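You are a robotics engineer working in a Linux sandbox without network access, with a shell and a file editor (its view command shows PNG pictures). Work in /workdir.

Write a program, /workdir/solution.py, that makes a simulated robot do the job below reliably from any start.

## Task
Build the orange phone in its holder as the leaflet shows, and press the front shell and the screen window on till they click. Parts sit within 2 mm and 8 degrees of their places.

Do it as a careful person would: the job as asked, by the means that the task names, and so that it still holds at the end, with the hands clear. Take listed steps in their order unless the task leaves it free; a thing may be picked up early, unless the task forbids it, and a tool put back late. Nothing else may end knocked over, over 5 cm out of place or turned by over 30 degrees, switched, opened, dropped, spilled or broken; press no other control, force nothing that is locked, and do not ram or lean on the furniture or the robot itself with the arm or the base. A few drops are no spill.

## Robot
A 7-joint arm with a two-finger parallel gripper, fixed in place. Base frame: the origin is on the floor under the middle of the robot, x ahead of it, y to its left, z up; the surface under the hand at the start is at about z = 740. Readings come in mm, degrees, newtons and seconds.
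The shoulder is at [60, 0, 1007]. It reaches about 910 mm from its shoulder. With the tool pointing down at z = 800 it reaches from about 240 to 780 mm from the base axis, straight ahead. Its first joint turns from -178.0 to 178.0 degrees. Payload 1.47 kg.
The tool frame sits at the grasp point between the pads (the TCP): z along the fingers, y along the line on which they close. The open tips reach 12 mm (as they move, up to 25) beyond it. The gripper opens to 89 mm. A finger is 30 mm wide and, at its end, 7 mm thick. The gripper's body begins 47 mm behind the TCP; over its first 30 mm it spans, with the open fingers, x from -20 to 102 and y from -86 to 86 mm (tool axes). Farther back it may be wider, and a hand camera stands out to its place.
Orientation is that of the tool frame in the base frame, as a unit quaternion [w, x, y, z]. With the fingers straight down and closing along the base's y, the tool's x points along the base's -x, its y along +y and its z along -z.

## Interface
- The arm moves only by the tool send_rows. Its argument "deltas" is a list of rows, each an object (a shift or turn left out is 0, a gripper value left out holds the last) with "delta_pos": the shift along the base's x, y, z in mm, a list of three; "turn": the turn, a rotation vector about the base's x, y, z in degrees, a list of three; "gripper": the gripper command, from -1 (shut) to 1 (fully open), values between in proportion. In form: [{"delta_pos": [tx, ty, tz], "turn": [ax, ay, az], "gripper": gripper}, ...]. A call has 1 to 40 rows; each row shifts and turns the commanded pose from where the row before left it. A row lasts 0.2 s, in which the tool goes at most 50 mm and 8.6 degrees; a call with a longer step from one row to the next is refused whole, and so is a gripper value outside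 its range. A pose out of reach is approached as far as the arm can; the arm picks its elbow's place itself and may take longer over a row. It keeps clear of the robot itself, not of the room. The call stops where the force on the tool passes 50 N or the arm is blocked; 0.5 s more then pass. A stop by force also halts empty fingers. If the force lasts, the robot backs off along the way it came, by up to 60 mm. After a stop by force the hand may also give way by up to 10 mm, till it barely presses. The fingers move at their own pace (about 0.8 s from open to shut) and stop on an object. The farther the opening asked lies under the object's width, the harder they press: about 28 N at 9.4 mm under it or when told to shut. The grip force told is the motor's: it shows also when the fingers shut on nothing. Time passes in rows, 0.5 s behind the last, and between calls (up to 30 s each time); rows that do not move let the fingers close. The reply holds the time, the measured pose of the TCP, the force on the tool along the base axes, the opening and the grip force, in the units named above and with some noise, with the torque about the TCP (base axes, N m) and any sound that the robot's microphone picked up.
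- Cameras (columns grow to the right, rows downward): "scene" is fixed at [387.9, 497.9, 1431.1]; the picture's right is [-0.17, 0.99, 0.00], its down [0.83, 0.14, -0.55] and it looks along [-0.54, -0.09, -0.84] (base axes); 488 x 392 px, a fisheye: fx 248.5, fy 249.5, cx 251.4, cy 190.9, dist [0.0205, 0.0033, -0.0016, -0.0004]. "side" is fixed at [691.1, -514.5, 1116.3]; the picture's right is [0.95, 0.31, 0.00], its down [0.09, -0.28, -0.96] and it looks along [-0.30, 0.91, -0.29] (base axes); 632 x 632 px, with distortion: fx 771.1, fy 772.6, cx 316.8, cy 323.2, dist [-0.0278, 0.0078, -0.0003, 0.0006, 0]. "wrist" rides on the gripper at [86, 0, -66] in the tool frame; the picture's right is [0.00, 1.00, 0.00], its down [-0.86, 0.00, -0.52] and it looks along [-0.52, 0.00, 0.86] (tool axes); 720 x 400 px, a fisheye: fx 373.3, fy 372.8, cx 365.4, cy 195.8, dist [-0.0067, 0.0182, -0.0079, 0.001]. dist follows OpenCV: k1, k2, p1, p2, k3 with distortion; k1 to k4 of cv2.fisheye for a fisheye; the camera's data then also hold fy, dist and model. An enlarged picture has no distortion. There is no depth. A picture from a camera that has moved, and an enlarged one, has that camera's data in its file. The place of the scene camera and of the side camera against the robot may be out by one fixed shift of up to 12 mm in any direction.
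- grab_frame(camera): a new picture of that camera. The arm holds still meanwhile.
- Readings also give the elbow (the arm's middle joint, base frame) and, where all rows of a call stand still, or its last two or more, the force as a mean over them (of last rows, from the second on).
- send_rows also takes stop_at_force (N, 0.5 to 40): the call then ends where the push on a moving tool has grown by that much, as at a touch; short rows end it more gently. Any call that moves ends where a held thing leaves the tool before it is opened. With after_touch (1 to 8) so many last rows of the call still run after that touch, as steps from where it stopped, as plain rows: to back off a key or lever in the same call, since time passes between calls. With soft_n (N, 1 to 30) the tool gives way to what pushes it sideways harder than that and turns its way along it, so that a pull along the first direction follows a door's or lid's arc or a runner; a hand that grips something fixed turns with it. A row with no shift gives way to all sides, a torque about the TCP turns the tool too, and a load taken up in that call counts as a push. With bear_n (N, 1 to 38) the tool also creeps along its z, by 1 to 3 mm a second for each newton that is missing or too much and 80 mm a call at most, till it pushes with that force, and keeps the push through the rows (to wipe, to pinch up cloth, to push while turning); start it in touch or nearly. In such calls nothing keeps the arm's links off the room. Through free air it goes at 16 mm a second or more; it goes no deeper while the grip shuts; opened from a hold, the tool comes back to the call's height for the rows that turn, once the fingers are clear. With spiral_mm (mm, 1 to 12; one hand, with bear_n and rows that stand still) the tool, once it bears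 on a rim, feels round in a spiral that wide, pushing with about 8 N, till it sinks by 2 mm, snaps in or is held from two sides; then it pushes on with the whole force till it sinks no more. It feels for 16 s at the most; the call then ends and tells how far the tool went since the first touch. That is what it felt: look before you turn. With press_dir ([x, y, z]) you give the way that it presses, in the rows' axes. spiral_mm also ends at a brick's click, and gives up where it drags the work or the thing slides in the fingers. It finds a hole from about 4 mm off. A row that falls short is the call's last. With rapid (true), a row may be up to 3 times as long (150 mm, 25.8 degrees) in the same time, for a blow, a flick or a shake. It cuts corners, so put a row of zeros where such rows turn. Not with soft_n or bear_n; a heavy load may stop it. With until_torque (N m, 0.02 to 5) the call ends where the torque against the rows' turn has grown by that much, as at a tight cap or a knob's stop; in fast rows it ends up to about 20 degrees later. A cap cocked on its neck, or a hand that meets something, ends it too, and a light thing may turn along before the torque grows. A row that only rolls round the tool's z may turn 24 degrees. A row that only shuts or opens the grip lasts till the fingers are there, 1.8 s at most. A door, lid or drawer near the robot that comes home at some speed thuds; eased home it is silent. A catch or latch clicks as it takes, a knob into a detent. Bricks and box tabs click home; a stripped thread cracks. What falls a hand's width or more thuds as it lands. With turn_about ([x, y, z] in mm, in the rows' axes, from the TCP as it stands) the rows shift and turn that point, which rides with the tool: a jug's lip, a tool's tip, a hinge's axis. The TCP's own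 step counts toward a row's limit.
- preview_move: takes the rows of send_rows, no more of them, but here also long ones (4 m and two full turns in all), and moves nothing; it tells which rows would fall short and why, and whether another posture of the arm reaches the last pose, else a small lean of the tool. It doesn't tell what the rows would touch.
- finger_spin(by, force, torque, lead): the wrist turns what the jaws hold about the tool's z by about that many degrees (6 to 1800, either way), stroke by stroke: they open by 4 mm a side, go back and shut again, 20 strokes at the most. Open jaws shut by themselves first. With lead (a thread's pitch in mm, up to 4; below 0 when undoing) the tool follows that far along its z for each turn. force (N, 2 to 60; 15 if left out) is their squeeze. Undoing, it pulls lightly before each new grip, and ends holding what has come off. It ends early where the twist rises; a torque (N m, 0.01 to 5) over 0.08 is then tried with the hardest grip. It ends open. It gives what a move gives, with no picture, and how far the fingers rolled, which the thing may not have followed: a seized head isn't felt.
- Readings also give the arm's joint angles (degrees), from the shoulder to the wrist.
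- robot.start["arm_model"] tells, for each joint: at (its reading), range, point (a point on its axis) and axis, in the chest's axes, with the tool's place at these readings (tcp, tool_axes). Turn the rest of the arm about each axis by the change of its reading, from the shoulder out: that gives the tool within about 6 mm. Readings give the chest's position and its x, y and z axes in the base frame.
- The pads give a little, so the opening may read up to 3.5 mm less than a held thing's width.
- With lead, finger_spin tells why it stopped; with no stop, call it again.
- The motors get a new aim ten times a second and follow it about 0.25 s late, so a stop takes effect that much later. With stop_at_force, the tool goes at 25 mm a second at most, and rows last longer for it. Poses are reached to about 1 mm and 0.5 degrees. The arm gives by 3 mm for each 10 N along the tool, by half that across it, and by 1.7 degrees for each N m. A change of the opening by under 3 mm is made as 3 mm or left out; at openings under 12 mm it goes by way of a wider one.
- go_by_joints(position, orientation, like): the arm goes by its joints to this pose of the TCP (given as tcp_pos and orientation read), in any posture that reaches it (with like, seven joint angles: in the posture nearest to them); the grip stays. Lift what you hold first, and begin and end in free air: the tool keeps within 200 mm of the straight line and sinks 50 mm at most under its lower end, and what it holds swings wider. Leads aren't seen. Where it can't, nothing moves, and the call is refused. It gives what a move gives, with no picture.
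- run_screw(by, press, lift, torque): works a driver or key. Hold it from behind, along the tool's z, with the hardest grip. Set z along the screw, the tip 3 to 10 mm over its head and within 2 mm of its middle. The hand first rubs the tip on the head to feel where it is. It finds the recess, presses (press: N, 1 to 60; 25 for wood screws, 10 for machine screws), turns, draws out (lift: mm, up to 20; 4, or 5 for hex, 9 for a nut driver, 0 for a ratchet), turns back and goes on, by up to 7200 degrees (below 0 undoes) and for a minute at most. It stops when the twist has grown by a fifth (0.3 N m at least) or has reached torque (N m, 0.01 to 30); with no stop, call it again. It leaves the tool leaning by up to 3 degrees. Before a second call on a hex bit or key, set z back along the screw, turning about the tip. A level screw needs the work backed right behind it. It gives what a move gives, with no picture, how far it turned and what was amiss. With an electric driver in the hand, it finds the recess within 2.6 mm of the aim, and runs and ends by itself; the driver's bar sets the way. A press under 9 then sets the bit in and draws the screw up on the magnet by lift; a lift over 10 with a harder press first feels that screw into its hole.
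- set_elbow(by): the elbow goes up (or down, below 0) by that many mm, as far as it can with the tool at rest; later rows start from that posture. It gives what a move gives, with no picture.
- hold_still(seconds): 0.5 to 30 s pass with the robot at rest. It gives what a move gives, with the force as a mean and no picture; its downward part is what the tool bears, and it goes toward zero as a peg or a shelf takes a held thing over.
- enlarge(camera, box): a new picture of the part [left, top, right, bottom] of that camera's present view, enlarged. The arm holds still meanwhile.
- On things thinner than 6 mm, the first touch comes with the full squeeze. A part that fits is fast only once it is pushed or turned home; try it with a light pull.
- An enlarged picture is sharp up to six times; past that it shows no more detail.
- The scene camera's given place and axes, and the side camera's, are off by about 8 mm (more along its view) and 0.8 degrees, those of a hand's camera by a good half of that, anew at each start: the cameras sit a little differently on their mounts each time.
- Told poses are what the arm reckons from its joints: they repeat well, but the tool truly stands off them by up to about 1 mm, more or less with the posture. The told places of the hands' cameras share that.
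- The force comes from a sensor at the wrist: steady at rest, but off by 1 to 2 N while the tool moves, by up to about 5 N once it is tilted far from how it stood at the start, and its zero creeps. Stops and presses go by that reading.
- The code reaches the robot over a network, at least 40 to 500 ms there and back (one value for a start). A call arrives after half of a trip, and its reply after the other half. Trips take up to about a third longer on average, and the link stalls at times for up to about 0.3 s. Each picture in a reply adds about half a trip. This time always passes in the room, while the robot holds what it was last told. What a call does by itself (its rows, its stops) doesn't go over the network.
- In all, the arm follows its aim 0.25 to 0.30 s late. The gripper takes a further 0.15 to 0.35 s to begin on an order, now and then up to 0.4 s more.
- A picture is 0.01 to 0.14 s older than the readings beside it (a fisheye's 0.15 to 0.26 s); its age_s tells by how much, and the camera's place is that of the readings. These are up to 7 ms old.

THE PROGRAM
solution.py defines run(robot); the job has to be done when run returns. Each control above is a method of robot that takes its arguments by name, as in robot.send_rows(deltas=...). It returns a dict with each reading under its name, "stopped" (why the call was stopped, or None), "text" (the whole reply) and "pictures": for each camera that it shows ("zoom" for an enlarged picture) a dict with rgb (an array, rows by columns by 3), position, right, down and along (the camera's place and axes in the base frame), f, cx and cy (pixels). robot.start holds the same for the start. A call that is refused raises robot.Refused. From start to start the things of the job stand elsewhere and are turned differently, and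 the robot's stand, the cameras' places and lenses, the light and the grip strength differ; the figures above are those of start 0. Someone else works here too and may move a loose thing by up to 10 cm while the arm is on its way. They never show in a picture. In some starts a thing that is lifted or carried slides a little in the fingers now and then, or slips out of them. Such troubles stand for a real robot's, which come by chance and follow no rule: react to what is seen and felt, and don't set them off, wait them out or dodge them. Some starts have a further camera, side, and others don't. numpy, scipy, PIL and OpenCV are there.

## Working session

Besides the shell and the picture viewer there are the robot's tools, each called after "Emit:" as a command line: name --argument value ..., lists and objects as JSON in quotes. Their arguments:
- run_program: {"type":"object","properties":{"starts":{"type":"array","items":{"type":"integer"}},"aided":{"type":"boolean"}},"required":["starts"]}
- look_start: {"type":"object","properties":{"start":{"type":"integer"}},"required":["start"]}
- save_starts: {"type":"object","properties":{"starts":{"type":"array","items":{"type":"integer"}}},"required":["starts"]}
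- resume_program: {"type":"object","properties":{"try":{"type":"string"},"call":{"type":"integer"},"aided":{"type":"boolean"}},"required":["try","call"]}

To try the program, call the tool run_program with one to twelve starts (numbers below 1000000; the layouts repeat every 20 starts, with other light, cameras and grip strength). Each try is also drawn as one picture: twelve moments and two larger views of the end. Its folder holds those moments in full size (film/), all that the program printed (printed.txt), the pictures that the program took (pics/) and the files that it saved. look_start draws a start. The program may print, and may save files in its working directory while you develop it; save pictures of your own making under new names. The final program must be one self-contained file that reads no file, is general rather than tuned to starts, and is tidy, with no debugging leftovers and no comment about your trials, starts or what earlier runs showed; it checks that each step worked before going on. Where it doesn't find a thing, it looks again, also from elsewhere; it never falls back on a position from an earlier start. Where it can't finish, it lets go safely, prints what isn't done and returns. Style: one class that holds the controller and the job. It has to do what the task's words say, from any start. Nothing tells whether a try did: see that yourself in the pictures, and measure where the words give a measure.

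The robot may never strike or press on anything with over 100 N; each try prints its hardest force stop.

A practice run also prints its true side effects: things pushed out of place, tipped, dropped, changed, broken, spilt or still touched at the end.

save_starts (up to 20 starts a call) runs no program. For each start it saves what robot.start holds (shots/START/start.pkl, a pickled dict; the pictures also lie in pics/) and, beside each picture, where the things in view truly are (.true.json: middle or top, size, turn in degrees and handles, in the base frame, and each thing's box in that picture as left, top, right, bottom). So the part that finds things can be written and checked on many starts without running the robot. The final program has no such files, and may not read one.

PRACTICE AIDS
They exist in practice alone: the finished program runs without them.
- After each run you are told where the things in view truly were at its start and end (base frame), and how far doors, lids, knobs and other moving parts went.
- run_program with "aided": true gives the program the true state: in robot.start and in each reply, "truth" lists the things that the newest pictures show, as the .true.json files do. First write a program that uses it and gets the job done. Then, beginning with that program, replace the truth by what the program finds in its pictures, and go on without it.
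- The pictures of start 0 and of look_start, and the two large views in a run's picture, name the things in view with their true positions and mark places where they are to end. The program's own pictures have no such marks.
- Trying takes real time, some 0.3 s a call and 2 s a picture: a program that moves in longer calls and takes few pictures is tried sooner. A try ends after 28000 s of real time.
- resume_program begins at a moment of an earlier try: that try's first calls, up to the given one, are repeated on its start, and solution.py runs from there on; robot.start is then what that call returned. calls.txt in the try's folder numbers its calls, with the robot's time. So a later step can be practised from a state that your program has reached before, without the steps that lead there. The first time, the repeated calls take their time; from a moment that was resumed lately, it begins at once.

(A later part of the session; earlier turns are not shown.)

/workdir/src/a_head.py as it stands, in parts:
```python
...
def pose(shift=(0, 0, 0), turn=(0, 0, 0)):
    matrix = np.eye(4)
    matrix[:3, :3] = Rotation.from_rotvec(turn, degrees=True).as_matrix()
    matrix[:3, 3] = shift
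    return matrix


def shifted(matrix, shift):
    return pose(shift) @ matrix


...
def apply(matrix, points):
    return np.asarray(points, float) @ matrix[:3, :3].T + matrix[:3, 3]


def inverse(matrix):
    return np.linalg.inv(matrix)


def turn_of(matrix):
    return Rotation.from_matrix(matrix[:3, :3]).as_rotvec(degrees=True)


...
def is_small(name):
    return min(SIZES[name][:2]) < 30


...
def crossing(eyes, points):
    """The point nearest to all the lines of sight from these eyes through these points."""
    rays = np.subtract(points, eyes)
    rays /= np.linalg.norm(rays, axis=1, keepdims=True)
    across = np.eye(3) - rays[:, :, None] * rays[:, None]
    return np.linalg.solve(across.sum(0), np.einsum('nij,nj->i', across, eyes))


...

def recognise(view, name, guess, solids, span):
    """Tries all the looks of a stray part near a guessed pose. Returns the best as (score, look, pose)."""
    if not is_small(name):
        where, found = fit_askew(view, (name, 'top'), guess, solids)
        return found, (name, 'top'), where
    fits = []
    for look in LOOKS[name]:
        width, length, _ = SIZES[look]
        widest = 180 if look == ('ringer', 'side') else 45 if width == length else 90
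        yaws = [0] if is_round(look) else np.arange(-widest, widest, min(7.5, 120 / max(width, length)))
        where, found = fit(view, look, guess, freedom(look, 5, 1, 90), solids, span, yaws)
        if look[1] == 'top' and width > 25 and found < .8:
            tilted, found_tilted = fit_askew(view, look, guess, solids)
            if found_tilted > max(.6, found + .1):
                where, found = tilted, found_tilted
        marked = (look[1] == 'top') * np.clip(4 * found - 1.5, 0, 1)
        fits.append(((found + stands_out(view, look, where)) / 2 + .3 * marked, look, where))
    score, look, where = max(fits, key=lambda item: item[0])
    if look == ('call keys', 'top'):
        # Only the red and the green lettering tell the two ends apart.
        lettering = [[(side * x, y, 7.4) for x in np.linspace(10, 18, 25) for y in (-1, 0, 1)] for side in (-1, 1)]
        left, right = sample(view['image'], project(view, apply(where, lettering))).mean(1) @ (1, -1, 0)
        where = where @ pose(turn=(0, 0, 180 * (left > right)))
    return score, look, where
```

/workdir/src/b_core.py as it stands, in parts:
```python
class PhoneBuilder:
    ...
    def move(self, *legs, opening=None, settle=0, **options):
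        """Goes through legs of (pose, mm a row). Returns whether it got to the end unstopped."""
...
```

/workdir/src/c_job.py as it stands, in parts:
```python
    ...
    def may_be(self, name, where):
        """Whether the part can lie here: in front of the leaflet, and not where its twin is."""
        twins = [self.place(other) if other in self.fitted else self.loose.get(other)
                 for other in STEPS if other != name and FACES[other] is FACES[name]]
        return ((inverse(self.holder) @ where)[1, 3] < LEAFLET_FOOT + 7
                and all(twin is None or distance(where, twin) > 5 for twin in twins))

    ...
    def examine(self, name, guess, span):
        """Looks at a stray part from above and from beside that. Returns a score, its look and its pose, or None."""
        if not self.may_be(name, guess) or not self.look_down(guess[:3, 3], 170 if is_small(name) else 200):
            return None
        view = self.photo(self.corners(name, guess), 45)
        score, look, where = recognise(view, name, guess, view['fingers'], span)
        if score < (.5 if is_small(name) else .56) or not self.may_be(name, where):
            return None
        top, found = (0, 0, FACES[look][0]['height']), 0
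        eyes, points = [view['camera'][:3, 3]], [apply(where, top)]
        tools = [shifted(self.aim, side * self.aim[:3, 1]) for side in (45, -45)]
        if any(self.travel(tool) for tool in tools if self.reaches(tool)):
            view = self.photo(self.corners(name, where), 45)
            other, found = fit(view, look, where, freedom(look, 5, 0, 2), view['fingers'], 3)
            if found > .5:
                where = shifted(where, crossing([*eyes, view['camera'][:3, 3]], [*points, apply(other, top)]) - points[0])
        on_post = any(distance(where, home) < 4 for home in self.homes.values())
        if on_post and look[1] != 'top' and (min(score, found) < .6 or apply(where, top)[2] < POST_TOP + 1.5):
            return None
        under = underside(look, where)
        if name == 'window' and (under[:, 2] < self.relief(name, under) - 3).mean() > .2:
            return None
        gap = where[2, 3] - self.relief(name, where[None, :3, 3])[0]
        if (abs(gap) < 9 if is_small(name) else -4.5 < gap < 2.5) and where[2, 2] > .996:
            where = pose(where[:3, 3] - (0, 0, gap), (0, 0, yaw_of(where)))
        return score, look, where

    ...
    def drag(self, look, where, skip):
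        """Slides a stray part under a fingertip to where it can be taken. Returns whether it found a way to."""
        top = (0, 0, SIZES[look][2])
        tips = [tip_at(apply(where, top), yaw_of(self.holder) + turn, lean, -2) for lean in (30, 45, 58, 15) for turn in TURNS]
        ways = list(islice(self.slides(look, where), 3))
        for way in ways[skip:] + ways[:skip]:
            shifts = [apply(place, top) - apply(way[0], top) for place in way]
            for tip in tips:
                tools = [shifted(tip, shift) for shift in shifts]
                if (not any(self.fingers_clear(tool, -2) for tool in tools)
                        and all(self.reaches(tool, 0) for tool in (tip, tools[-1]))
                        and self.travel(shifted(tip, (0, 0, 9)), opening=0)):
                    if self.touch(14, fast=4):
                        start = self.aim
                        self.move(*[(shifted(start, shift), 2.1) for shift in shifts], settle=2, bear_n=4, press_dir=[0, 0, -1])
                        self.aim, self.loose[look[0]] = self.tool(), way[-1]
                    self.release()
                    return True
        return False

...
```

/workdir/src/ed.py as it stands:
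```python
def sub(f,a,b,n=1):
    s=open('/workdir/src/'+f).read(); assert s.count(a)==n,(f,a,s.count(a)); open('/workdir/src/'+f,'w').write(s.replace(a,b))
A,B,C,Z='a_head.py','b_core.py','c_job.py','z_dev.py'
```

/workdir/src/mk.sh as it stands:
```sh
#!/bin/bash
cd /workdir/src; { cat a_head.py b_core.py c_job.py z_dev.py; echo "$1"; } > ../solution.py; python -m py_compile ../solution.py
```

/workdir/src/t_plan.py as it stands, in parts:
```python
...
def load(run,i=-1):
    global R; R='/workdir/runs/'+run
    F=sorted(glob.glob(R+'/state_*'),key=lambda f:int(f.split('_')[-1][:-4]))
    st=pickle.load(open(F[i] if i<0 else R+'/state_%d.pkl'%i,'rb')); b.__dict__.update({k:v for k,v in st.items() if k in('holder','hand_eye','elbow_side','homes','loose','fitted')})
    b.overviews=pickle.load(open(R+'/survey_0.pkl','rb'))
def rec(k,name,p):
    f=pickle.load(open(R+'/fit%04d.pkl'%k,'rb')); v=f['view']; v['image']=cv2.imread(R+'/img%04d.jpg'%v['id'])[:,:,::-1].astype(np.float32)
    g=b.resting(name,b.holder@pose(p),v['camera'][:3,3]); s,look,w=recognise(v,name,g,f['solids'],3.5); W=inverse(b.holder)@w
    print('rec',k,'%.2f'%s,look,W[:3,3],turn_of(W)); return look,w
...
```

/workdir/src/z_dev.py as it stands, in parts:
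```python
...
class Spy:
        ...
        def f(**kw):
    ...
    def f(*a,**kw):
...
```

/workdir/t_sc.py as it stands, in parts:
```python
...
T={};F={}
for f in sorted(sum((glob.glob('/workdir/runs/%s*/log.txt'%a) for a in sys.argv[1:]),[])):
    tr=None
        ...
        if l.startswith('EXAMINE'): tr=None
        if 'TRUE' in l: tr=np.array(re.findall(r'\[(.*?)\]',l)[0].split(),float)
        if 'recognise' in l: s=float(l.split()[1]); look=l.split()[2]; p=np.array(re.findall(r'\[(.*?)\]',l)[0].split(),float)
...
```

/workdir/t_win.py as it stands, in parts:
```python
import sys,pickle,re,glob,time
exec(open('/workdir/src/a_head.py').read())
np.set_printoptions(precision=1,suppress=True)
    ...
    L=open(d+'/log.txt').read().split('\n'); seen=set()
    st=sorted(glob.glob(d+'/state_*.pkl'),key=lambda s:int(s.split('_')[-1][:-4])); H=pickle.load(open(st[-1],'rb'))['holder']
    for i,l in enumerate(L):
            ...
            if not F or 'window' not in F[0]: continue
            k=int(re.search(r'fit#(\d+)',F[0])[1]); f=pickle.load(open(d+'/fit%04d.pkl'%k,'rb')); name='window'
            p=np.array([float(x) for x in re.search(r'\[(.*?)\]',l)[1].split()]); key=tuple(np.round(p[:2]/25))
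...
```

```bash
cd /workdir && cat > t_win2.py <<'E'
import sys,pickle,re,glob,time
exec(open('/workdir/src/a_head.py').read())
np.set_printoptions(precision=1,suppress=True)
for d in sorted(glob.glob('runs/03[0-9]_*')):
    try: L=open(d+'/log.txt').read().split('\n')
    except: continue
    st=sorted(glob.glob(d+'/state_*.pkl'),key=lambda s:int(s.split('_')[-1][:-4]))
    if not st: continue
    H=pickle.load(open(st[-1],'rb'))['holder']
    for i,l in enumerate(L):
        if not l.startswith('EXAMINE'): continue
        j=next((j for j in range(i,len(L)) if L[j].startswith('   examine')),None)
        if j is None: continue
        r=[k for k in range(i,j) if L[k].startswith('   recognise')]
        if not r: continue
        F=[x for x in L[r[0]:j] if 'fit#' in x]; sc=float(L[r[0]].split()[1])
        if not F or sc>=.8: continue
        k=int(re.search(r'fit#(\d+)',F[0])[1]); f=pickle.load(open(d+'/fit%04d.pkl'%k,'rb')); name=f['name'][0]
        if is_small(name): continue
        g=[np.array([float(x) for x in s.split()]) for s in re.findall(r'\[(.*?)\]',l)]
        v=f['view']; im=cv2.imread(d+'/img%04d.jpg'%v['id']); v['image']=im[:,:,::-1].astype(np.float32)
        s,look,w=recognise(v,name,H@pose(*g),f['solids'],3.5); R=inverse(H)@w
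        T=[x for x in L[i:j] if 'TRUE' in x]
        print(d[5:],name,'%.2f f2=%.2f'%(sc,f['f']),L[j][11:].replace("('top', '",''),'| 2nd %.2f'%s,R[:3,3],turn_of(R),T[-1][8:50] if T else '',flush=True)
E
timeout 550 python t_win2.py
```

```text
030_start1074 board 0.76 f2=0.70 [66.38 15.11 -0.84][-0.89 -25.81 0.78]') | 2nd 0.75 [66.6 15.2  0.3] [ -0.  -26.3   0.7] [66.01 15.07 1.63] yaw 1 tilt 26 [740.0, 7
030_start1077 board 0.76 f2=0.83 [-0.86 0.29 10.27][0.67 -0.84 0.09]') | 2nd 0.82 [-1.1  0.3  9.3] [ 0.5 -1.7  0.1] [-1.65 -0.07 10.78] yaw -0 tilt 1 [758.0, 
030_start1077 board 0.76 f2=0.82 [-0.97 0.16 8.90][0.70 -0.67 0.06]') | 2nd 0.85 [-0.9  0.2  9.1] [ 0.6 -1.   0.1] [-1.70 -0.09 11.02] yaw -0 tilt 1 [758.0, 
030_start1077 board 0.77 f2=0.80 [-0.96 0.86 7.29][0.71 -0.51 0.05]') | 2nd 0.85 [-0.8  0.6  8.8] [ 0.6 -0.9  0. ] [-1.49 0.15 10.76] yaw -0 tilt 1 [758.0, 7
030_start1077 board 0.76 f2=0.83 [-0.74 0.37 8.85][0.58 -0.46 0.07]') | 2nd 0.83 [-1.   0.1  9.2] [ 0.4 -1.2  0.1] [-0.66 -0.52 10.89] yaw -0 tilt 1 [758.0, 
030_start1077 board 0.73 f2=0.82 [-1.02 0.27 7.90][0.50 -0.38 0.08]') | 2nd 0.86 [-1.1  0.2  9.1] [ 0.5 -0.8  0.1] [-1.36 -0.03 10.97] yaw -0 tilt 1 [758.0, 
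030_start1077 screen 0.75 f2=0.75 [-65.04 7.11 -3.41][-0.34 -3.66 -11.25]') | 2nd 1.00 [-65.3   6.   -1. ] [  0.3  -5.1 -11.3] [-65.92 5.55 -0.27] yaw -11 tilt 5 [746.0,
030_start1086 window 0.73 f2=0.49 [-46.84 0.23 -0.15][0.54 -33.51 -0.15]') | 2nd 0.51 [-55.2  -4.7  -6.5] [27.1 -5.9 -4.8] 
031_start1087 board 0.58 f2=0.57 [52.33 5.99 -0.06][4.09 15.58 -1.79]') | 2nd 0.91 [51.2  5.7 -1.8] [-0.6 18.7 -2.3] [52.21 4.54 -0.74] yaw -2 tilt 19 [740.0, 
031_start1087 board 0.66 f2=0.61 [51.35 5.30 3.78][2.66 15.56 -1.54]') | 2nd 0.92 [51.3  5.3 -1.8] [-0.5 18.8 -1.8] [52.21 4.54 -0.74] yaw -2 tilt 19 [740.0, 
031_start1087 board 0.63 f2=0.58 [51.41 5.54 3.88][3.46 17.64 -1.33]') | 2nd 0.90 [51.5  5.3 -2. ] [-0.5 18.8 -1.7] [52.21 4.54 -0.74] yaw -2 tilt 19 [740.0, 
031_start1087 board 0.61 f2=0.57 [51.94 7.33 2.23][3.00 17.39 0.25]') | 2nd 0.91 [51.7  7.5 -2.3] [-0.2 19.6 -0.1] [52.22 5.96 -0.74] yaw -0 tilt 20 [740.0, 
031_start1087 board 0.58 f2=0.66 [53.43 9.82 -0.61][4.88 15.96 -0.30]') | 2nd 0.87 [52.3  9.7 -2. ] [-0.4 18.8 -0.6] [53.63 8.78 -0.74] yaw -1 tilt 19 [740.0, 
031_start1087 board 0.61 f2=0.67 [53.47 6.47 -2.29][4.12 16.28 -0.61]') | 2nd 0.87 [52.6  6.4 -2.1] [-0.4 18.4 -0.9] [52.92 5.25 -0.74] yaw -1 tilt 19 [740.0, 
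031_start1088 board 0.79 f2=0.80 [46.71 -0.48 -0.42][-0.17 24.70 0.05]') | 2nd 0.80 [46.8 -0.5  0.3] [ 0.  24.5  0. ] [47.07 -0.97 1.45] yaw 0 tilt 25 [740.0, 7
031_start1088 board 0.61 f2=0.60 [46.25 -13.72 -0.25][2.71 23.43 1.97]') | 2nd 0.79 [ 45.7 -13.9   0.1] [-0.8 25.3  1.7] [46.10 -14.97 1.45] yaw 2 tilt 25 [740.0, 
031_start1088 board 0.79 f2=0.73 [45.46 -13.99 -1.54][-1.24 24.41 1.58]') | 2nd 0.79 [ 45.9 -14.    0.1] [-0.7 25.   1.7] [46.10 -14.97 1.45] yaw 2 tilt 25 [740.0, 
031_start1089 board 0.78 f2=0.81 [65.90 6.48 -2.19][0.02 -19.96 -0.03]') | 2nd 0.81 [66.   6.5 -1.7] [ -0.  -20.4  -0. ] [65.59 5.68 -0.96] yaw -0 tilt 20 [740.0, 
031_start1093 screen 0.74 f2=0.75 [-56.91 -5.62 -3.52][-0.13 -5.52 -3.00]') | 2nd 1.00 [-57.2  -6.2  -1.2] [-0.1 -6.4 -3. ] [-58.89 -7.19 -1.20] yaw -3 tilt 6 [746.0,
031_start1094 board 0.77 f2=0.82 [226.00 39.19 2.10][0.00 0.00 -5.39]') | 2nd 0.81 [226.5  39.5   3. ] [-0.3 -0.4 -5.3] [224.69 39.59 3.10] yaw -5 tilt 0 [753.0, 
031_start1094 number pad 0.74 f2=0.73 [-5.40 -53.82 11.40][0.00 0.00 11.07]') | 2nd 0.77 [ -5.2 -53.7  10.3] [ 0.2  0.9 11.1] [-7.45 -53.65 14.50] yaw 11 tilt 0 [761.0,
031_start1094 number pad 0.75 f2=0.71 [-224.81 -164.68 2.50][0.00 0.00 0.99]') | 2nd 0.79 [-224.7 -164.9    1.6] [1.1 1.3 0.8] [-226.52 -164.96 6.50] yaw 1 tilt 0 [753.0
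031_start1104 board 0.65 f2=0.67 [60.23 13.71 -4.21][-7.66 3.60 -5.65]') | 2nd 0.88 [60.8 14.   0.4] [-2.3  4.2 -6.2] [60.72 13.93 2.12] yaw -6 tilt 5 [746.0, 7
031_start1104 board 0.61 f2=0.61 [56.76 15.64 -4.48][-10.55 7.08 -12.68]') | 2nd 0.88 [57.4 16.3  0.4] [ -2.7   3.1 -13.1] [57.72 16.93 2.12] yaw -13 tilt 4 [746.0, 
031_start1104 board 0.79 f2=0.80 [56.37 17.61 0.75][-4.23 2.09 -20.06]') | 2nd 0.88 [56.3 17.7  0.4] [ -2.9   2.4 -20.1] [56.73 17.93 2.12] yaw -20 tilt 4 [746.0, 
031_start1104 board 0.60 f2=0.58 [55.51 17.78 -5.51][-9.77 8.80 -19.56]') | 2nd 0.88 [56.5 18.3  0.3] [ -2.9   2.5 -19.8] [56.73 18.93 2.12] yaw -20 tilt 4 [746.0, 
032_start1107 board 0.78 f2=0.82 [30.18 -148.91 -10.18][0.00 0.00 -7.64]') | 2nd 0.82 [  30.  -149.   -10.3] [-0.3 -0.5 -7.6] [29.80 -148.79 -9.18] yaw -8 tilt 0 [740.0
032_start1108 board 0.71 f2=0.68 [17.20 0.56 11.57][1.00 -5.75 4.05]') | 2nd 0.69 [16.9 -0.  10.7] [ 0.9 -6.   4. ] [16.12 -0.30 11.57] yaw 4 tilt 6 [758.0, 7
032_start1108 board 0.78 f2=0.80 [227.08 60.18 2.57][0.00 0.00 0.63]') | 2nd 0.81 [227.   59.5   2.2] [-0.4 -0.7  0.7] [226.27 60.16 3.57] yaw 1 tilt 0 [753.0, 7
032_start1109 board 0.76 f2=0.80 [38.05 0.70 1.85][-0.18 31.00 0.57]') | 2nd 0.81 [38.3  0.5  2.3] [-0.5 31.3  0.6] [37.72 0.96 3.24] yaw 1 tilt 32 [740.0, 76
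032_start1111 board 0.76 f2=0.84 [227.51 57.76 2.94][0.00 0.00 2.82]') | 2nd 0.83 [227.7  57.8   3.3] [-0.3 -0.4  2.9] [227.54 57.54 3.94] yaw 3 tilt 0 [753.0, 7
032_start1115 board 0.75 f2=0.77 [55.87 11.07 -2.97][-0.25 17.10 -0.43]') | 2nd 0.78 [56.2 11.3 -2.6] [ 0.  16.9 -0.5] [55.63 11.41 -1.14] yaw -0 tilt 18 [740.0,
032_start1115 board 0.72 f2=0.77 [32.41 -149.36 -10.14][-0.00 0.00 -3.38]') | 2nd 0.79 [  32.7 -149.1  -10.1] [-0.2 -0.6 -3.3] [31.97 -149.06 -9.14] yaw -3 tilt 0 [740.0
032_start1115 board 0.76 f2=0.83 [237.35 47.62 2.85][-0.00 0.00 -0.06]') | 2nd 0.83 [237.6  47.9   2.7] [-0.4 -0.3  0.1] [237.43 48.52 3.85] yaw -0 tilt 0 [753.0, 
035_start1173 number pad 0.68 f2=0.70 [-210.44 -140.90 1.87][-15.13 1.59 14.33]') | 2nd 0.71 [-211.  -140.7    0.5] [-15.1   1.4  14.3] [-210.23 -139.80 4.96] yaw 14 tilt 15 [746
035_start1173 number pad 0.79 f2=0.74 [-211.99 -158.27 2.96][-0.00 -0.00 1.73]') | 2nd 0.76 [-212.9 -158.3    1.6] [0.8 1.5 1.5] [-212.29 -158.90 6.96] yaw 2 tilt 0 [753.0
035_start1173 number pad 0.68 f2=0.71 [-37.61 -51.46 2.98][1.25 -34.17 -4.27]') | 2nd 0.71 [-38.2 -51.2   1.4] [  1.5 -34.   -4.2] [-39.36 -51.63 5.96] yaw -5 tilt 34 [740.0
035_start1173 number pad 0.77 f2=0.75 [-212.26 -158.01 2.96][-0.00 -0.00 2.18]') | 2nd 0.76 [-212.8 -157.7    1.6] [0.8 1.5 1.9] [-211.59 -158.19 6.96] yaw 2 tilt 0 [753.0
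035_start1199 board 0.76 f2=0.82 [194.98 21.09 -0.56][3.19 -0.01 -0.56]') | 2nd 0.82 [194.9  21.7  -0.5] [ 3.4  0.  -0.5] [194.98 21.26 1.05] yaw -1 tilt 4 [746.0, 
035_start1199 board 0.78 f2=0.82 [197.02 21.36 0.55][3.38 0.01 0.20]') | 2nd 0.80 [196.7  22.3  -0.4] [ 3.4 -0.1  0.2] [196.39 21.26 1.05] yaw 0 tilt 4 [746.0, 7
035_start1199 board 0.78 f2=0.79 [196.67 14.93 -0.57][3.04 0.07 0.19]') | 2nd 0.78 [196.5  15.6  -0.5] [ 3.1 -0.2  0.2] [196.41 14.19 1.05] yaw 0 tilt 3 [746.0, 7
035_start1199 board 0.79 f2=0.81 [202.17 15.30 -1.13][3.08 -0.01 -1.59]') | 2nd 0.81 [202.1  15.9  -0.6] [ 3.2 -0.1 -1.6] [202.77 14.92 1.05] yaw -2 tilt 3 [746.0, 
035_start1199 board 0.78 f2=0.81 [202.34 15.28 0.57][3.10 0.12 -1.60]') | 2nd 0.80 [201.9  16.   -0.7] [ 3.1 -0.4 -1.6] [202.77 14.92 1.05] yaw -2 tilt 3 [746.0, 
035_start1199 board 0.78 f2=0.81 [202.37 15.31 -1.30][3.12 -0.00 -1.62]') | 2nd 0.81 [202.4  16.1  -0.4] [ 3.1 -0.1 -1.6] [202.77 14.92 1.05] yaw -2 tilt 3 [746.0, 
035_start1199 board 0.78 f2=0.81 [202.17 15.26 -0.95][3.07 0.01 -1.62]') | 2nd 0.80 [202.1  16.2  -0.6] [ 3.2 -0.4 -1.6] [202.77 14.92 1.05] yaw -2 tilt 3 [746.0, 
035_start1199 board 0.77 f2=0.84 [242.40 43.31 3.05][-0.00 -0.00 0.50]') | 2nd 0.84 [242.4  44.    3.2] [-0.2 -0.4  0.6] [242.29 43.32 4.05] yaw 0 tilt 0 [753.0, 7
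035_start1199 number pad 0.72 f2=0.67 [-170.83 -130.93 3.45][-22.35 -3.23 4.13]') | 2nd 0.67 [-171.  -130.8    2.5] [-22.9  -3.2   4.1] [-171.06 -129.32 7.20] yaw 5 tilt 23 [746.
036_start1200 board 0.77 f2=0.85 [221.45 41.34 3.10][-0.00 0.00 0.38]') | 2nd 0.84 [221.1  41.8   2.9] [-0.3 -0.4  0.5] [221.38 40.45 4.10] yaw -0 tilt 0 [753.0, 
036_start1203 window 0.70 f2=0.46 None | 2nd 0.94 [-12.8  15.9  16.9] [ 0.1  0.4 -1.4] 
036_start1203 window 0.71 f2=0.51 [-14.50 15.78 16.46][3.55 -15.37 -1.06]') | 2nd 0.95 [-12.7  16.2  17.2] [-0.1  1.  -1.4] 
036_start1203 window 0.60 f2=0.33 None | 2nd 0.87 [-7.  15.3 17.1] [ 1.7 -0.9 -4.6] 
036_start1203 window 0.60 f2=0.41 [15.21 24.35 21.41][0.11 1.83 -0.00]') | 2nd 0.84 [-6.9 15.8 17.1] [ 0.3  0.  -4.5] 
036_start1203 window 0.65 f2=0.38 [-9.43 23.49 24.06][27.30 6.87 88.81]') | 2nd 0.69 [-9.9 21.   8. ] [-13.2 -17.7  83.5] 
036_start1204 board 0.78 f2=0.79 [-10.20 -11.26 8.00][0.00 0.00 10.72]') | 2nd 0.78 [-10.4 -11.2   9.1] [-0.7  1.4 10.8] [-9.84 -11.47 10.49] yaw 11 tilt 2 [758.0,
036_start1209 board 0.79 f2=0.82 [55.50 -148.36 -4.85][0.23 -8.84 1.24]') | 2nd 0.79 [  55.4 -147.8   -6.3] [ 0.1 -8.9  1.2] [55.04 -148.43 -5.07] yaw 1 tilt 9 [740.0,
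```

```bash
cd /workdir && grep -o "passed its limit at [0-9]* N" runs/03[0-9]_*/log.txt | sed 's/passed its limit at//' ; grep -c "^RESCUE" runs/03[0-9]_*/log.txt | awk -F: '{s+=$2} END{print s" rescues"}'
cd src && for f in a_head b_core c_job z_dev; do cp $f.py $f.036; done; cat > /tmp/e.py <<'E'
from ed import *
sub(C,"""        if score < (.5 if is_small(name) else .56) or not self.may_be(name, where):
            return None
""","""        if score < (.5 if is_small(name) else .45) or not self.may_be(name, where):
            return None
""")
sub(C,"""            if found > .5:
                where = shifted(where, crossing([*eyes, view['camera'][:3, 3]], [*points, apply(other, top)]) - points[0])
        on_post""","""            if found > .5:
                where = shifted(where, crossing([*eyes, view['camera'][:3, 3]], [*points, apply(other, top)]) - points[0])
            if not is_small(name) and score < .85:
                # Glare may have hidden an edge in the first picture.
                second = recognise(view, name, guess, view['fingers'], span)
                if second[0] > score + .1:
                    score, look, where = second
        if not is_small(name) and score < .56:
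            return None
        on_post""")
sub(C,"""                        self.move(*[(shifted(start, shift), 2.1) for shift in shifts], settle=2, bear_n=4, press_dir=[0, 0, -1])
""","""                        self.move(*[(shifted(start, shift), 2.1) for shift in shifts], settle=2,
                                  bear_n=4, press_dir=[0, 0, -1], stop_at_force=20)
""")
E
PYTHONPATH=. python /tmp/e.py && ./mk.sh "short(); GAP=True; TOSS=lambda g:['window',str(g.choice(['board','shell']))]"
```

```text
runs/032_start1115/log.txt: 61 N
runs/036_start1206/log.txt: 50 N
runs/036_start1209/log.txt: 60 N
463 rescues
```

Emit:
run_program --starts '[1220,1221,1222,1223,1224,1225,1226,1227]' --aided true

```text
start 1220: the program ran to its end; ended at 744 s after 337 calls; force stops 0; side effects: none; picture: runs/037_start1220/film.png
truly, at the start (base frame, mm): rear housing middle [343.0, 436.0, 752.0], turned -47.0 degrees; phone cell middle [580.0, 249.0, 756.0], turned -44.0 degrees; ringer middle [626.0, 210.0, 756.0], turned -44.0 degrees; vibrator motor middle [491.0, 152.0, 756.0], turned -44.0 degrees; rear camera middle [534.0, 110.0, 756.0], turned -44.0 degrees; torch diode middle [456.0, 117.0, 756.0], turned -44.0 degrees; torch diode middle [499.0, 75.0, 756.0], turned -44.0 degrees; earphone connector middle [574.0, 66.0, 756.0], turned -44.0 degrees; aerial strip middle [547.0, 176.0, 756.0], turned -44.0 degrees; charging connector middle [540.0, 31.0, 756.0], turned -44.0 degrees; mouthpiece capsule middle [421.0, 81.0, 756.0], turned -44.0 degrees; main board middle [648.0, 138.0, 754.0], turned -44.0 degrees; phone screen middle [251.0, 350.0, 755.0], turned -47.0 degrees; earpiece middle [464.0, 39.0, 755.0], turned -44.0 degrees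; call key strip middle [261.0, 232.0, 757.0], turned -47.0 degrees; number pad middle [195.0, 297.0, 757.0], turned -47.0 degrees
truly, at the end (base frame, mm): rear housing middle [462.0, 265.0, 756.0], turned -45.0 degrees; phone cell middle [580.0, 249.0, 756.0], turned -44.0 degrees; ringer middle [626.0, 210.0, 756.0], turned -44.0 degrees; vibrator motor middle [491.0, 152.0, 756.0], turned -44.0 degrees; rear camera middle [534.0, 110.0, 756.0], turned -44.0 degrees; torch diode middle [456.0, 117.0, 756.0], turned -44.0 degrees; torch diode middle [499.0, 75.0, 756.0], turned -44.0 degrees; earphone connector middle [574.0, 66.0, 756.0], turned -44.0 degrees; aerial strip middle [594.0, 163.0, 749.0], turned -77.0 degrees; charging connector middle [540.0, 31.0, 756.0], turned -44.0 degrees; mouthpiece capsule middle [421.0, 81.0, 756.0], turned -44.0 degrees; main board middle [462.0, 265.0, 760.0], turned -45.0 degrees; phone screen middle [251.0, 350.0, 755.0], turned -47.0 degrees; earpiece middle [464.0, 39.0, 755.0], turned -44.0 degrees; call key strip middle [261.0, 232.0, 757.0], turned -47.0 degrees; number pad middle [195.0, 297.0, 757.0], turned -47.0 degrees
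toss board:2/3R1 toss noswing window:2/10R1 | fitted 4

start 1221: the program ran to its end; ended at 719 s after 324 calls; force stops 0; side effects: none; picture: runs/037_start1221/film.png
truly, at the start (base frame, mm): rear housing middle [343.0, 446.0, 752.0], turned -44.0 degrees; phone cell middle [601.0, 242.0, 756.0], turned -47.0 degrees; ringer middle [645.0, 201.0, 756.0], turned -47.0 degrees; vibrator motor middle [508.0, 148.0, 756.0], turned -47.0 degrees; rear camera middle [549.0, 104.0, 756.0], turned -47.0 degrees; torch diode middle [471.0, 114.0, 756.0], turned -47.0 degrees; torch diode middle [513.0, 70.0, 756.0], turned -47.0 degrees; earphone connector middle [587.0, 58.0, 756.0], turned -47.0 degrees; aerial strip middle [565.0, 169.0, 756.0], turned -47.0 degrees; charging connector middle [552.0, 25.0, 756.0], turned -47.0 degrees; mouthpiece capsule middle [435.0, 79.0, 756.0], turned -47.0 degrees; main board middle [664.0, 128.0, 754.0], turned -47.0 degrees; phone screen middle [256.0, 355.0, 755.0], turned -44.0 degrees; earpiece middle [476.0, 36.0, 755.0], turned -47.0 degrees; call key strip middle [271.0, 238.0, 757.0], turned -44.0 degrees; number pad middle [203.0, 300.0, 757.0], turned -44.0 degrees
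truly, at the end (base frame, mm): rear housing middle [462.0, 264.0, 756.0], turned -45.0 degrees; phone cell middle [601.0, 242.0, 756.0], turned -47.0 degrees; ringer middle [645.0, 201.0, 756.0], turned -47.0 degrees; vibrator motor middle [508.0, 148.0, 756.0], turned -47.0 degrees; rear camera middle [549.0, 104.0, 756.0], turned -47.0 degrees; torch diode middle [471.0, 114.0, 756.0], turned -47.0 degrees; torch diode middle [513.0, 70.0, 756.0], turned -47.0 degrees; earphone connector middle [587.0, 58.0, 756.0], turned -47.0 degrees; aerial strip middle [565.0, 169.0, 756.0], turned -47.0 degrees; charging connector middle [552.0, 25.0, 756.0], turned -47.0 degrees; mouthpiece capsule middle [435.0, 79.0, 756.0], turned -47.0 degrees; main board middle [462.0, 264.0, 760.0], turned -45.0 degrees; phone screen middle [256.0, 355.0, 755.0], turned -44.0 degrees; earpiece middle [476.0, 36.0, 755.0], turned -47.0 degrees; call key strip middle [271.0, 238.0, 757.0], turned -44.0 degrees; number pad middle [203.0, 300.0, 757.0], turned -44.0 degrees
toss board:2/4R1 toss window:2/6R1 | fitted 4

start 1222: the program ran to its end; ended at 586 s after 272 calls; force stops 0; side effects: none; picture: runs/037_start1222/film.png
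truly, at the start (base frame, mm): rear housing middle [361.0, 400.0, 752.0], turned -30.0 degrees; phone cell middle [623.0, 213.0, 756.0], turned -42.0 degrees; ringer middle [670.0, 176.0, 756.0], turned -42.0 degrees; vibrator motor middle [537.0, 113.0, 756.0], turned -42.0 degrees; rear camera middle [581.0, 73.0, 756.0], turned -42.0 degrees; torch diode middle [503.0, 76.0, 756.0], turned -42.0 degrees; torch diode middle [547.0, 36.0, 756.0], turned -42.0 degrees; earphone connector middle [622.0, 29.0, 756.0], turned -42.0 degrees; aerial strip middle [592.0, 138.0, 756.0], turned -42.0 degrees; charging connector middle [590.0, -6.0, 756.0], turned -42.0 degrees; mouthpiece capsule middle [469.0, 39.0, 756.0], turned -42.0 degrees; main board middle [694.0, 105.0, 754.0], turned -42.0 degrees; phone screen middle [296.0, 307.0, 755.0], turned -41.0 degrees; earpiece middle [513.0, -1.0, 755.0], turned -42.0 degrees; call key strip middle [317.0, 190.0, 757.0], turned -41.0 degrees; number pad middle [245.0, 248.0, 757.0], turned -41.0 degrees
truly, at the end (base frame, mm): rear housing middle [497.0, 229.0, 756.0], turned -45.0 degrees; phone cell middle [623.0, 213.0, 756.0], turned -42.0 degrees; ringer middle [670.0, 176.0, 756.0], turned -42.0 degrees; vibrator motor middle [537.0, 113.0, 756.0], turned -42.0 degrees; rear camera middle [581.0, 73.0, 756.0], turned -42.0 degrees; torch diode middle [503.0, 76.0, 756.0], turned -42.0 degrees; torch diode middle [547.0, 36.0, 756.0], turned -42.0 degrees; earphone connector middle [622.0, 29.0, 756.0], turned -42.0 degrees; aerial strip middle [592.0, 138.0, 756.0], turned -42.0 degrees; charging connector middle [590.0, -6.0, 756.0], turned -42.0 degrees; mouthpiece capsule middle [469.0, 39.0, 756.0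], turned -42.0 degrees; main board middle [497.0, 229.0, 760.0], turned -45.0 degrees; phone screen middle [296.0, 307.0, 755.0], turned -41.0 degrees; earpiece middle [513.0, -1.0, 755.0], turned -42.0 degrees; call key strip middle [317.0, 190.0, 757.0], turned -41.0 degrees; number pad middle [245.0, 248.0, 757.0], turned -41.0 degrees
toss board:2/3R1 toss window:1/0 | fitted 4

start 1223: the program ran to its end; ended at 776 s after 312 calls; force stops 0; side effects: none; picture: runs/037_start1223/film.png
truly, at the start (base frame, mm): rear housing middle [519.0, 483.0, 752.0], turned -45.0 degrees; phone cell middle [769.0, 294.0, 756.0], turned -47.0 degrees; ringer middle [813.0, 253.0, 756.0], turned -47.0 degrees; vibrator motor middle [676.0, 200.0, 756.0], turned -47.0 degrees; rear camera middle [717.0, 157.0, 756.0], turned -47.0 degrees; torch diode middle [640.0, 166.0, 756.0], turned -47.0 degrees; torch diode middle [681.0, 122.0, 756.0], turned -47.0 degrees; earphone connector middle [756.0, 110.0, 756.0], turned -47.0 degrees; aerial strip middle [733.0, 221.0, 756.0], turned -47.0 degrees; charging connector middle [721.0, 77.0, 756.0], turned -47.0 degrees; mouthpiece capsule middle [604.0, 131.0, 756.0], turned -47.0 degrees; main board middle [833.0, 180.0, 754.0], turned -47.0 degrees; phone screen middle [430.0, 393.0, 755.0], turned -45.0 degrees; earpiece middle [645.0, 88.0, 755.0], turned -47.0 degrees; call key strip middle [444.0, 276.0, 757.0], turned -45.0 degrees; number pad middle [376.0, 338.0, 757.0], turned -45.0 degrees
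truly, at the end (base frame, mm): rear housing middle [639.0, 300.0, 756.0], turned -45.0 degrees; phone cell middle [771.0, 292.0, 756.0], turned -47.0 degrees; ringer middle [813.0, 253.0, 756.0], turned -47.0 degrees; vibrator motor middle [676.0, 200.0, 756.0], turned -47.0 degrees; rear camera middle [717.0, 157.0, 756.0], turned -47.0 degrees; torch diode middle [640.0, 166.0, 756.0], turned -47.0 degrees; torch diode middle [681.0, 122.0, 756.0], turned -47.0 degrees; earphone connector middle [756.0, 110.0, 756.0], turned -47.0 degrees; aerial strip middle [733.0, 221.0, 756.0], turned -47.0 degrees; charging connector middle [721.0, 77.0, 756.0], turned -47.0 degrees; mouthpiece capsule middle [604.0, 131.0, 756.0], turned -47.0 degrees; main board middle [639.0, 299.0, 760.0], turned -45.0 degrees; phone screen middle [430.0, 393.0, 755.0], turned -45.0 degrees; earpiece middle [645.0, 88.0, 755.0], turned -47.0 degrees; call key strip middle [444.0, 276.0, 757.0], turned -45.0 degrees; number pad middle [376.0, 338.0, 757.0], turned -45.0 degrees
toss board:2/5R2 toss window:2/4R1 | fitted 4

start 1224: the program ran to its end; ended at 657 s after 305 calls; force stops 0; side effects: none; picture: runs/037_start1224/film.png
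truly, at the start (base frame, mm): rear housing middle [514.0, 128.0, 752.0], turned -92.0 degrees; phone cell middle [538.0, -200.0, 756.0], turned -85.0 degrees; ringer middle [548.0, -259.0, 756.0], turned -85.0 degrees; vibrator motor middle [407.0, -216.0, 756.0], turned -85.0 degrees; rear camera middle [413.0, -275.0, 756.0], turned -85.0 degrees; torch diode middle [357.0, -220.0, 756.0], turned -85.0 degrees; torch diode middle [363.0, -280.0, 756.0], turned -85.0 degrees; earphone connector middle [414.0, -335.0, 756.0], turned -85.0 degrees; aerial strip middle [465.0, -235.0, 756.0], turned -85.0 degrees; charging connector middle [366.0, -340.0, 756.0], turned -85.0 degrees; mouthpiece capsule middle [308.0, -224.0, 756.0], turned -85.0 degrees; main board middle [518.0, -328.0, 754.0], turned -85.0 degrees; phone screen middle [388.0, 132.0, 755.0], turned -92.0 degrees; earpiece middle [313.0, -284.0, 755.0], turned -85.0 degrees; call key strip middle [311.0, 43.0, 757.0], turned -92.0 degrees; number pad middle [311.0, 135.0, 757.0], turned -92.0 degrees
truly, at the end (base frame, mm): rear housing middle [464.0, -90.0, 756.0], turned -90.0 degrees; phone cell middle [538.0, -200.0, 756.0], turned -85.0 degrees; ringer middle [548.0, -259.0, 756.0], turned -85.0 degrees; vibrator motor middle [407.0, -216.0, 756.0], turned -85.0 degrees; rear camera middle [413.0, -275.0, 756.0], turned -85.0 degrees; torch diode middle [357.0, -220.0, 756.0], turned -85.0 degrees; torch diode middle [363.0, -280.0, 756.0], turned -85.0 degrees; earphone connector middle [414.0, -335.0, 756.0], turned -85.0 degrees; aerial strip middle [465.0, -235.0, 756.0], turned -85.0 degrees; charging connector middle [366.0, -340.0, 756.0], turned -85.0 degrees; mouthpiece capsule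 middle [308.0, -224.0, 756.0], turned -85.0 degrees; main board middle [464.0, -90.0, 760.0], turned -90.0 degrees; phone screen middle [388.0, 132.0, 755.0], turned -92.0 degrees; earpiece middle [313.0, -284.0, 755.0], turned -85.0 degrees; call key strip middle [311.0, 43.0, 757.0], turned -92.0 degrees; number pad middle [311.0, 135.0, 757.0], turned -92.0 degrees
toss shell:2/3R1 toss window:2/7R1 | fitted 4

start 1225: the program ran to its end; ended at 778 s after 341 calls; force stops 0; side effects: none; picture: runs/037_start1225/film.png
truly, at the start (base frame, mm): rear housing middle [516.0, 71.0, 752.0], turned -92.0 degrees; phone cell middle [535.0, -254.0, 756.0], turned -91.0 degrees; ringer middle [538.0, -314.0, 756.0], turned -91.0 degrees; vibrator motor middle [403.0, -257.0, 756.0], turned -91.0 degrees; rear camera middle [402.0, -317.0, 756.0], turned -91.0 degrees; torch diode middle [353.0, -256.0, 756.0], turned -91.0 degrees; torch diode middle [352.0, -316.0, 756.0], turned -91.0 degrees; earphone connector middle [398.0, -377.0, 756.0], turned -91.0 degrees; aerial strip middle [459.0, -281.0, 756.0], turned -91.0 degrees; charging connector middle [350.0, -376.0, 756.0], turned -91.0 degrees; mouthpiece capsule middle [303.0, -256.0, 756.0], turned -91.0 degrees; main board middle [502.0, -380.0, 754.0], turned -91.0 degrees; phone screen middle [390.0, 76.0, 755.0], turned -92.0 degrees; earpiece middle [302.0, -316.0, 755.0], turned -91.0 degrees; call key strip middle [312.0, -13.0, 757.0], turned -92.0 degrees; number pad middle [313.0, 80.0, 757.0], turned -92.0 degrees
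truly, at the end (base frame, mm): rear housing middle [464.0, -140.0, 756.0], turned -90.0 degrees; phone cell middle [535.0, -250.0, 756.0], turned -90.0 degrees; ringer middle [538.0, -314.0, 756.0], turned -91.0 degrees; vibrator motor middle [403.0, -257.0, 756.0], turned -91.0 degrees; rear camera middle [402.0, -317.0, 756.0], turned -91.0 degrees; torch diode middle [353.0, -256.0, 756.0], turned -91.0 degrees; torch diode middle [352.0, -316.0, 756.0], turned -91.0 degrees; earphone connector middle [398.0, -377.0, 756.0], turned -91.0 degrees; aerial strip middle [459.0, -281.0, 756.0], turned -91.0 degrees; charging connector middle [350.0, -376.0, 756.0], turned -91.0 degrees; mouthpiece capsule middle [303.0, -256.0, 756.0], turned -91.0 degrees; main board middle [464.0, -140.0, 760.0], turned -90.0 degrees; phone screen middle [390.0, 76.0, 755.0], turned -92.0 degrees; earpiece middle [302.0, -316.0, 755.0], turned -91.0 degrees; call key strip middle [312.0, -13.0, 757.0], turned -92.0 degrees; number pad middle [313.0, 80.0, 757.0], turned -92.0 degrees
toss shell:2/3R1 noswing toss window:2/8R2 | fitted 4

start 1226: the program ran to its end; ended at 651 s after 301 calls; force stops 0; side effects: none; picture: runs/037_start1226/film.png
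truly, at the start (base frame, mm): rear housing middle [513.0, 36.0, 752.0], turned -88.0 degrees; phone cell middle [547.0, -281.0, 756.0], turned -91.0 degrees; ringer middle [551.0, -341.0, 756.0], turned -91.0 degrees; vibrator motor middle [415.0, -283.0, 756.0], turned -91.0 degrees; rear camera middle [415.0, -343.0, 756.0], turned -91.0 degrees; torch diode middle [365.0, -283.0, 756.0], turned -91.0 degrees; torch diode middle [365.0, -343.0, 756.0], turned -91.0 degrees; earphone connector middle [410.0, -403.0, 756.0], turned -91.0 degrees; aerial strip middle [471.0, -308.0, 756.0], turned -91.0 degrees; charging connector middle [362.0, -403.0, 756.0], turned -91.0 degrees; mouthpiece capsule middle [315.0, -282.0, 756.0], turned -91.0 degrees; main board middle [514.0, -406.0, 754.0], turned -91.0 degrees; phone screen middle [387.0, 31.0, 755.0], turned -88.0 degrees; earpiece middle [315.0, -342.0, 755.0], turned -91.0 degrees; call key strip middle [317.0, -64.0, 757.0], turned -88.0 degrees; number pad middle [310.0, 28.0, 757.0], turned -88.0 degrees
truly, at the end (base frame, mm): rear housing middle [464.0, -190.0, 756.0], turned -90.0 degrees; phone cell middle [547.0, -281.0, 756.0], turned -91.0 degrees; ringer middle [551.0, -341.0, 756.0], turned -91.0 degrees; vibrator motor middle [415.0, -283.0, 756.0], turned -91.0 degrees; rear camera middle [415.0, -343.0, 756.0], turned -91.0 degrees; torch diode middle [365.0, -283.0, 756.0], turned -91.0 degrees; torch diode middle [365.0, -343.0, 756.0], turned -91.0 degrees; earphone connector middle [410.0, -403.0, 756.0], turned -91.0 degrees; aerial strip middle [471.0, -308.0, 756.0], turned -91.0 degrees; charging connector middle [362.0, -403.0, 756.0], turned -91.0 degrees; mouthpiece capsule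 middle [315.0, -282.0, 756.0], turned -91.0 degrees; main board middle [464.0, -189.0, 760.0], turned -90.0 degrees; phone screen middle [387.0, 31.0, 755.0], turned -88.0 degrees; earpiece middle [315.0, -342.0, 755.0], turned -91.0 degrees; call key strip middle [317.0, -64.0, 757.0], turned -88.0 degrees; number pad middle [310.0, 28.0, 757.0], turned -88.0 degrees
toss shell:2/4R1 toss window:2/6R1 | fitted 4

start 1227: the program ran to its end; ended at 617 s after 290 calls; force stops 0; side effects: none; picture: runs/037_start1227/film.png
truly, at the start (base frame, mm): rear housing middle [519.0, 396.0, 752.0], turned -44.0 degrees; phone cell middle [773.0, 204.0, 756.0], turned -47.0 degrees; ringer middle [817.0, 162.0, 756.0], turned -47.0 degrees; vibrator motor middle [679.0, 111.0, 756.0], turned -47.0 degrees; rear camera middle [719.0, 67.0, 756.0], turned -47.0 degrees; torch diode middle [642.0, 77.0, 756.0], turned -47.0 degrees; torch diode middle [682.0, 33.0, 756.0], turned -47.0 degrees; earphone connector middle [757.0, 20.0, 756.0], turned -47.0 degrees; aerial strip middle [736.0, 131.0, 756.0], turned -47.0 degrees; charging connector middle [722.0, -12.0, 756.0], turned -47.0 degrees; mouthpiece capsule middle [605.0, 43.0, 756.0], turned -47.0 degrees; main board middle [835.0, 89.0, 754.0], turned -47.0 degrees; phone screen middle [431.0, 305.0, 755.0], turned -44.0 degrees; earpiece middle [646.0, -1.0, 755.0], turned -47.0 degrees; call key strip middle [446.0, 188.0, 757.0], turned -44.0 degrees; number pad middle [378.0, 250.0, 757.0], turned -44.0 degrees
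truly, at the end (base frame, mm): rear housing middle [639.0, 229.0, 756.0], turned -45.0 degrees; phone cell middle [773.0, 204.0, 756.0], turned -47.0 degrees; ringer middle [817.0, 162.0, 756.0], turned -47.0 degrees; vibrator motor middle [679.0, 111.0, 756.0], turned -47.0 degrees; rear camera middle [719.0, 67.0, 756.0], turned -47.0 degrees; torch diode middle [642.0, 77.0, 756.0], turned -47.0 degrees; torch diode middle [682.0, 33.0, 756.0], turned -47.0 degrees; earphone connector middle [757.0, 20.0, 756.0], turned -47.0 degrees; aerial strip middle [736.0, 131.0, 756.0], turned -47.0 degrees; charging connector middle [722.0, -12.0, 756.0], turned -47.0 degrees; mouthpiece capsule middle [605.0, 43.0, 756.0], turned -47.0 degrees; main board middle [639.0, 229.0, 760.0], turned -45.0 degrees; phone screen middle [432.0, 305.0, 755.0], turned -44.0 degrees; earpiece middle [646.0, -1.0, 755.0], turned -47.0 degrees; call key strip middle [446.0, 188.0, 757.0], turned -44.0 degrees; number pad middle [378.0, 250.0, 757.0], turned -44.0 degrees
toss shell:2/3R1 toss window:2/4R1 | fitted 4
```

```bash
cd /workdir/src && ./mk.sh "
short(); GAP=True; TOSS=lambda g:['board',str(g.choice(SMALL))]
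_res=PhoneBuilder.rescue
def res(b,look,where,skip):
    if b.n_res==1:
        b.loose[look[0]]=where; b.note_way(where,b.bench(look[0])); b.map_round(look[0],where)
        if b.drag(look,where,0): return True
    return _res(b,look,where,skip)
PhoneBuilder.rescue=res
"
```

```text
(no output)
```

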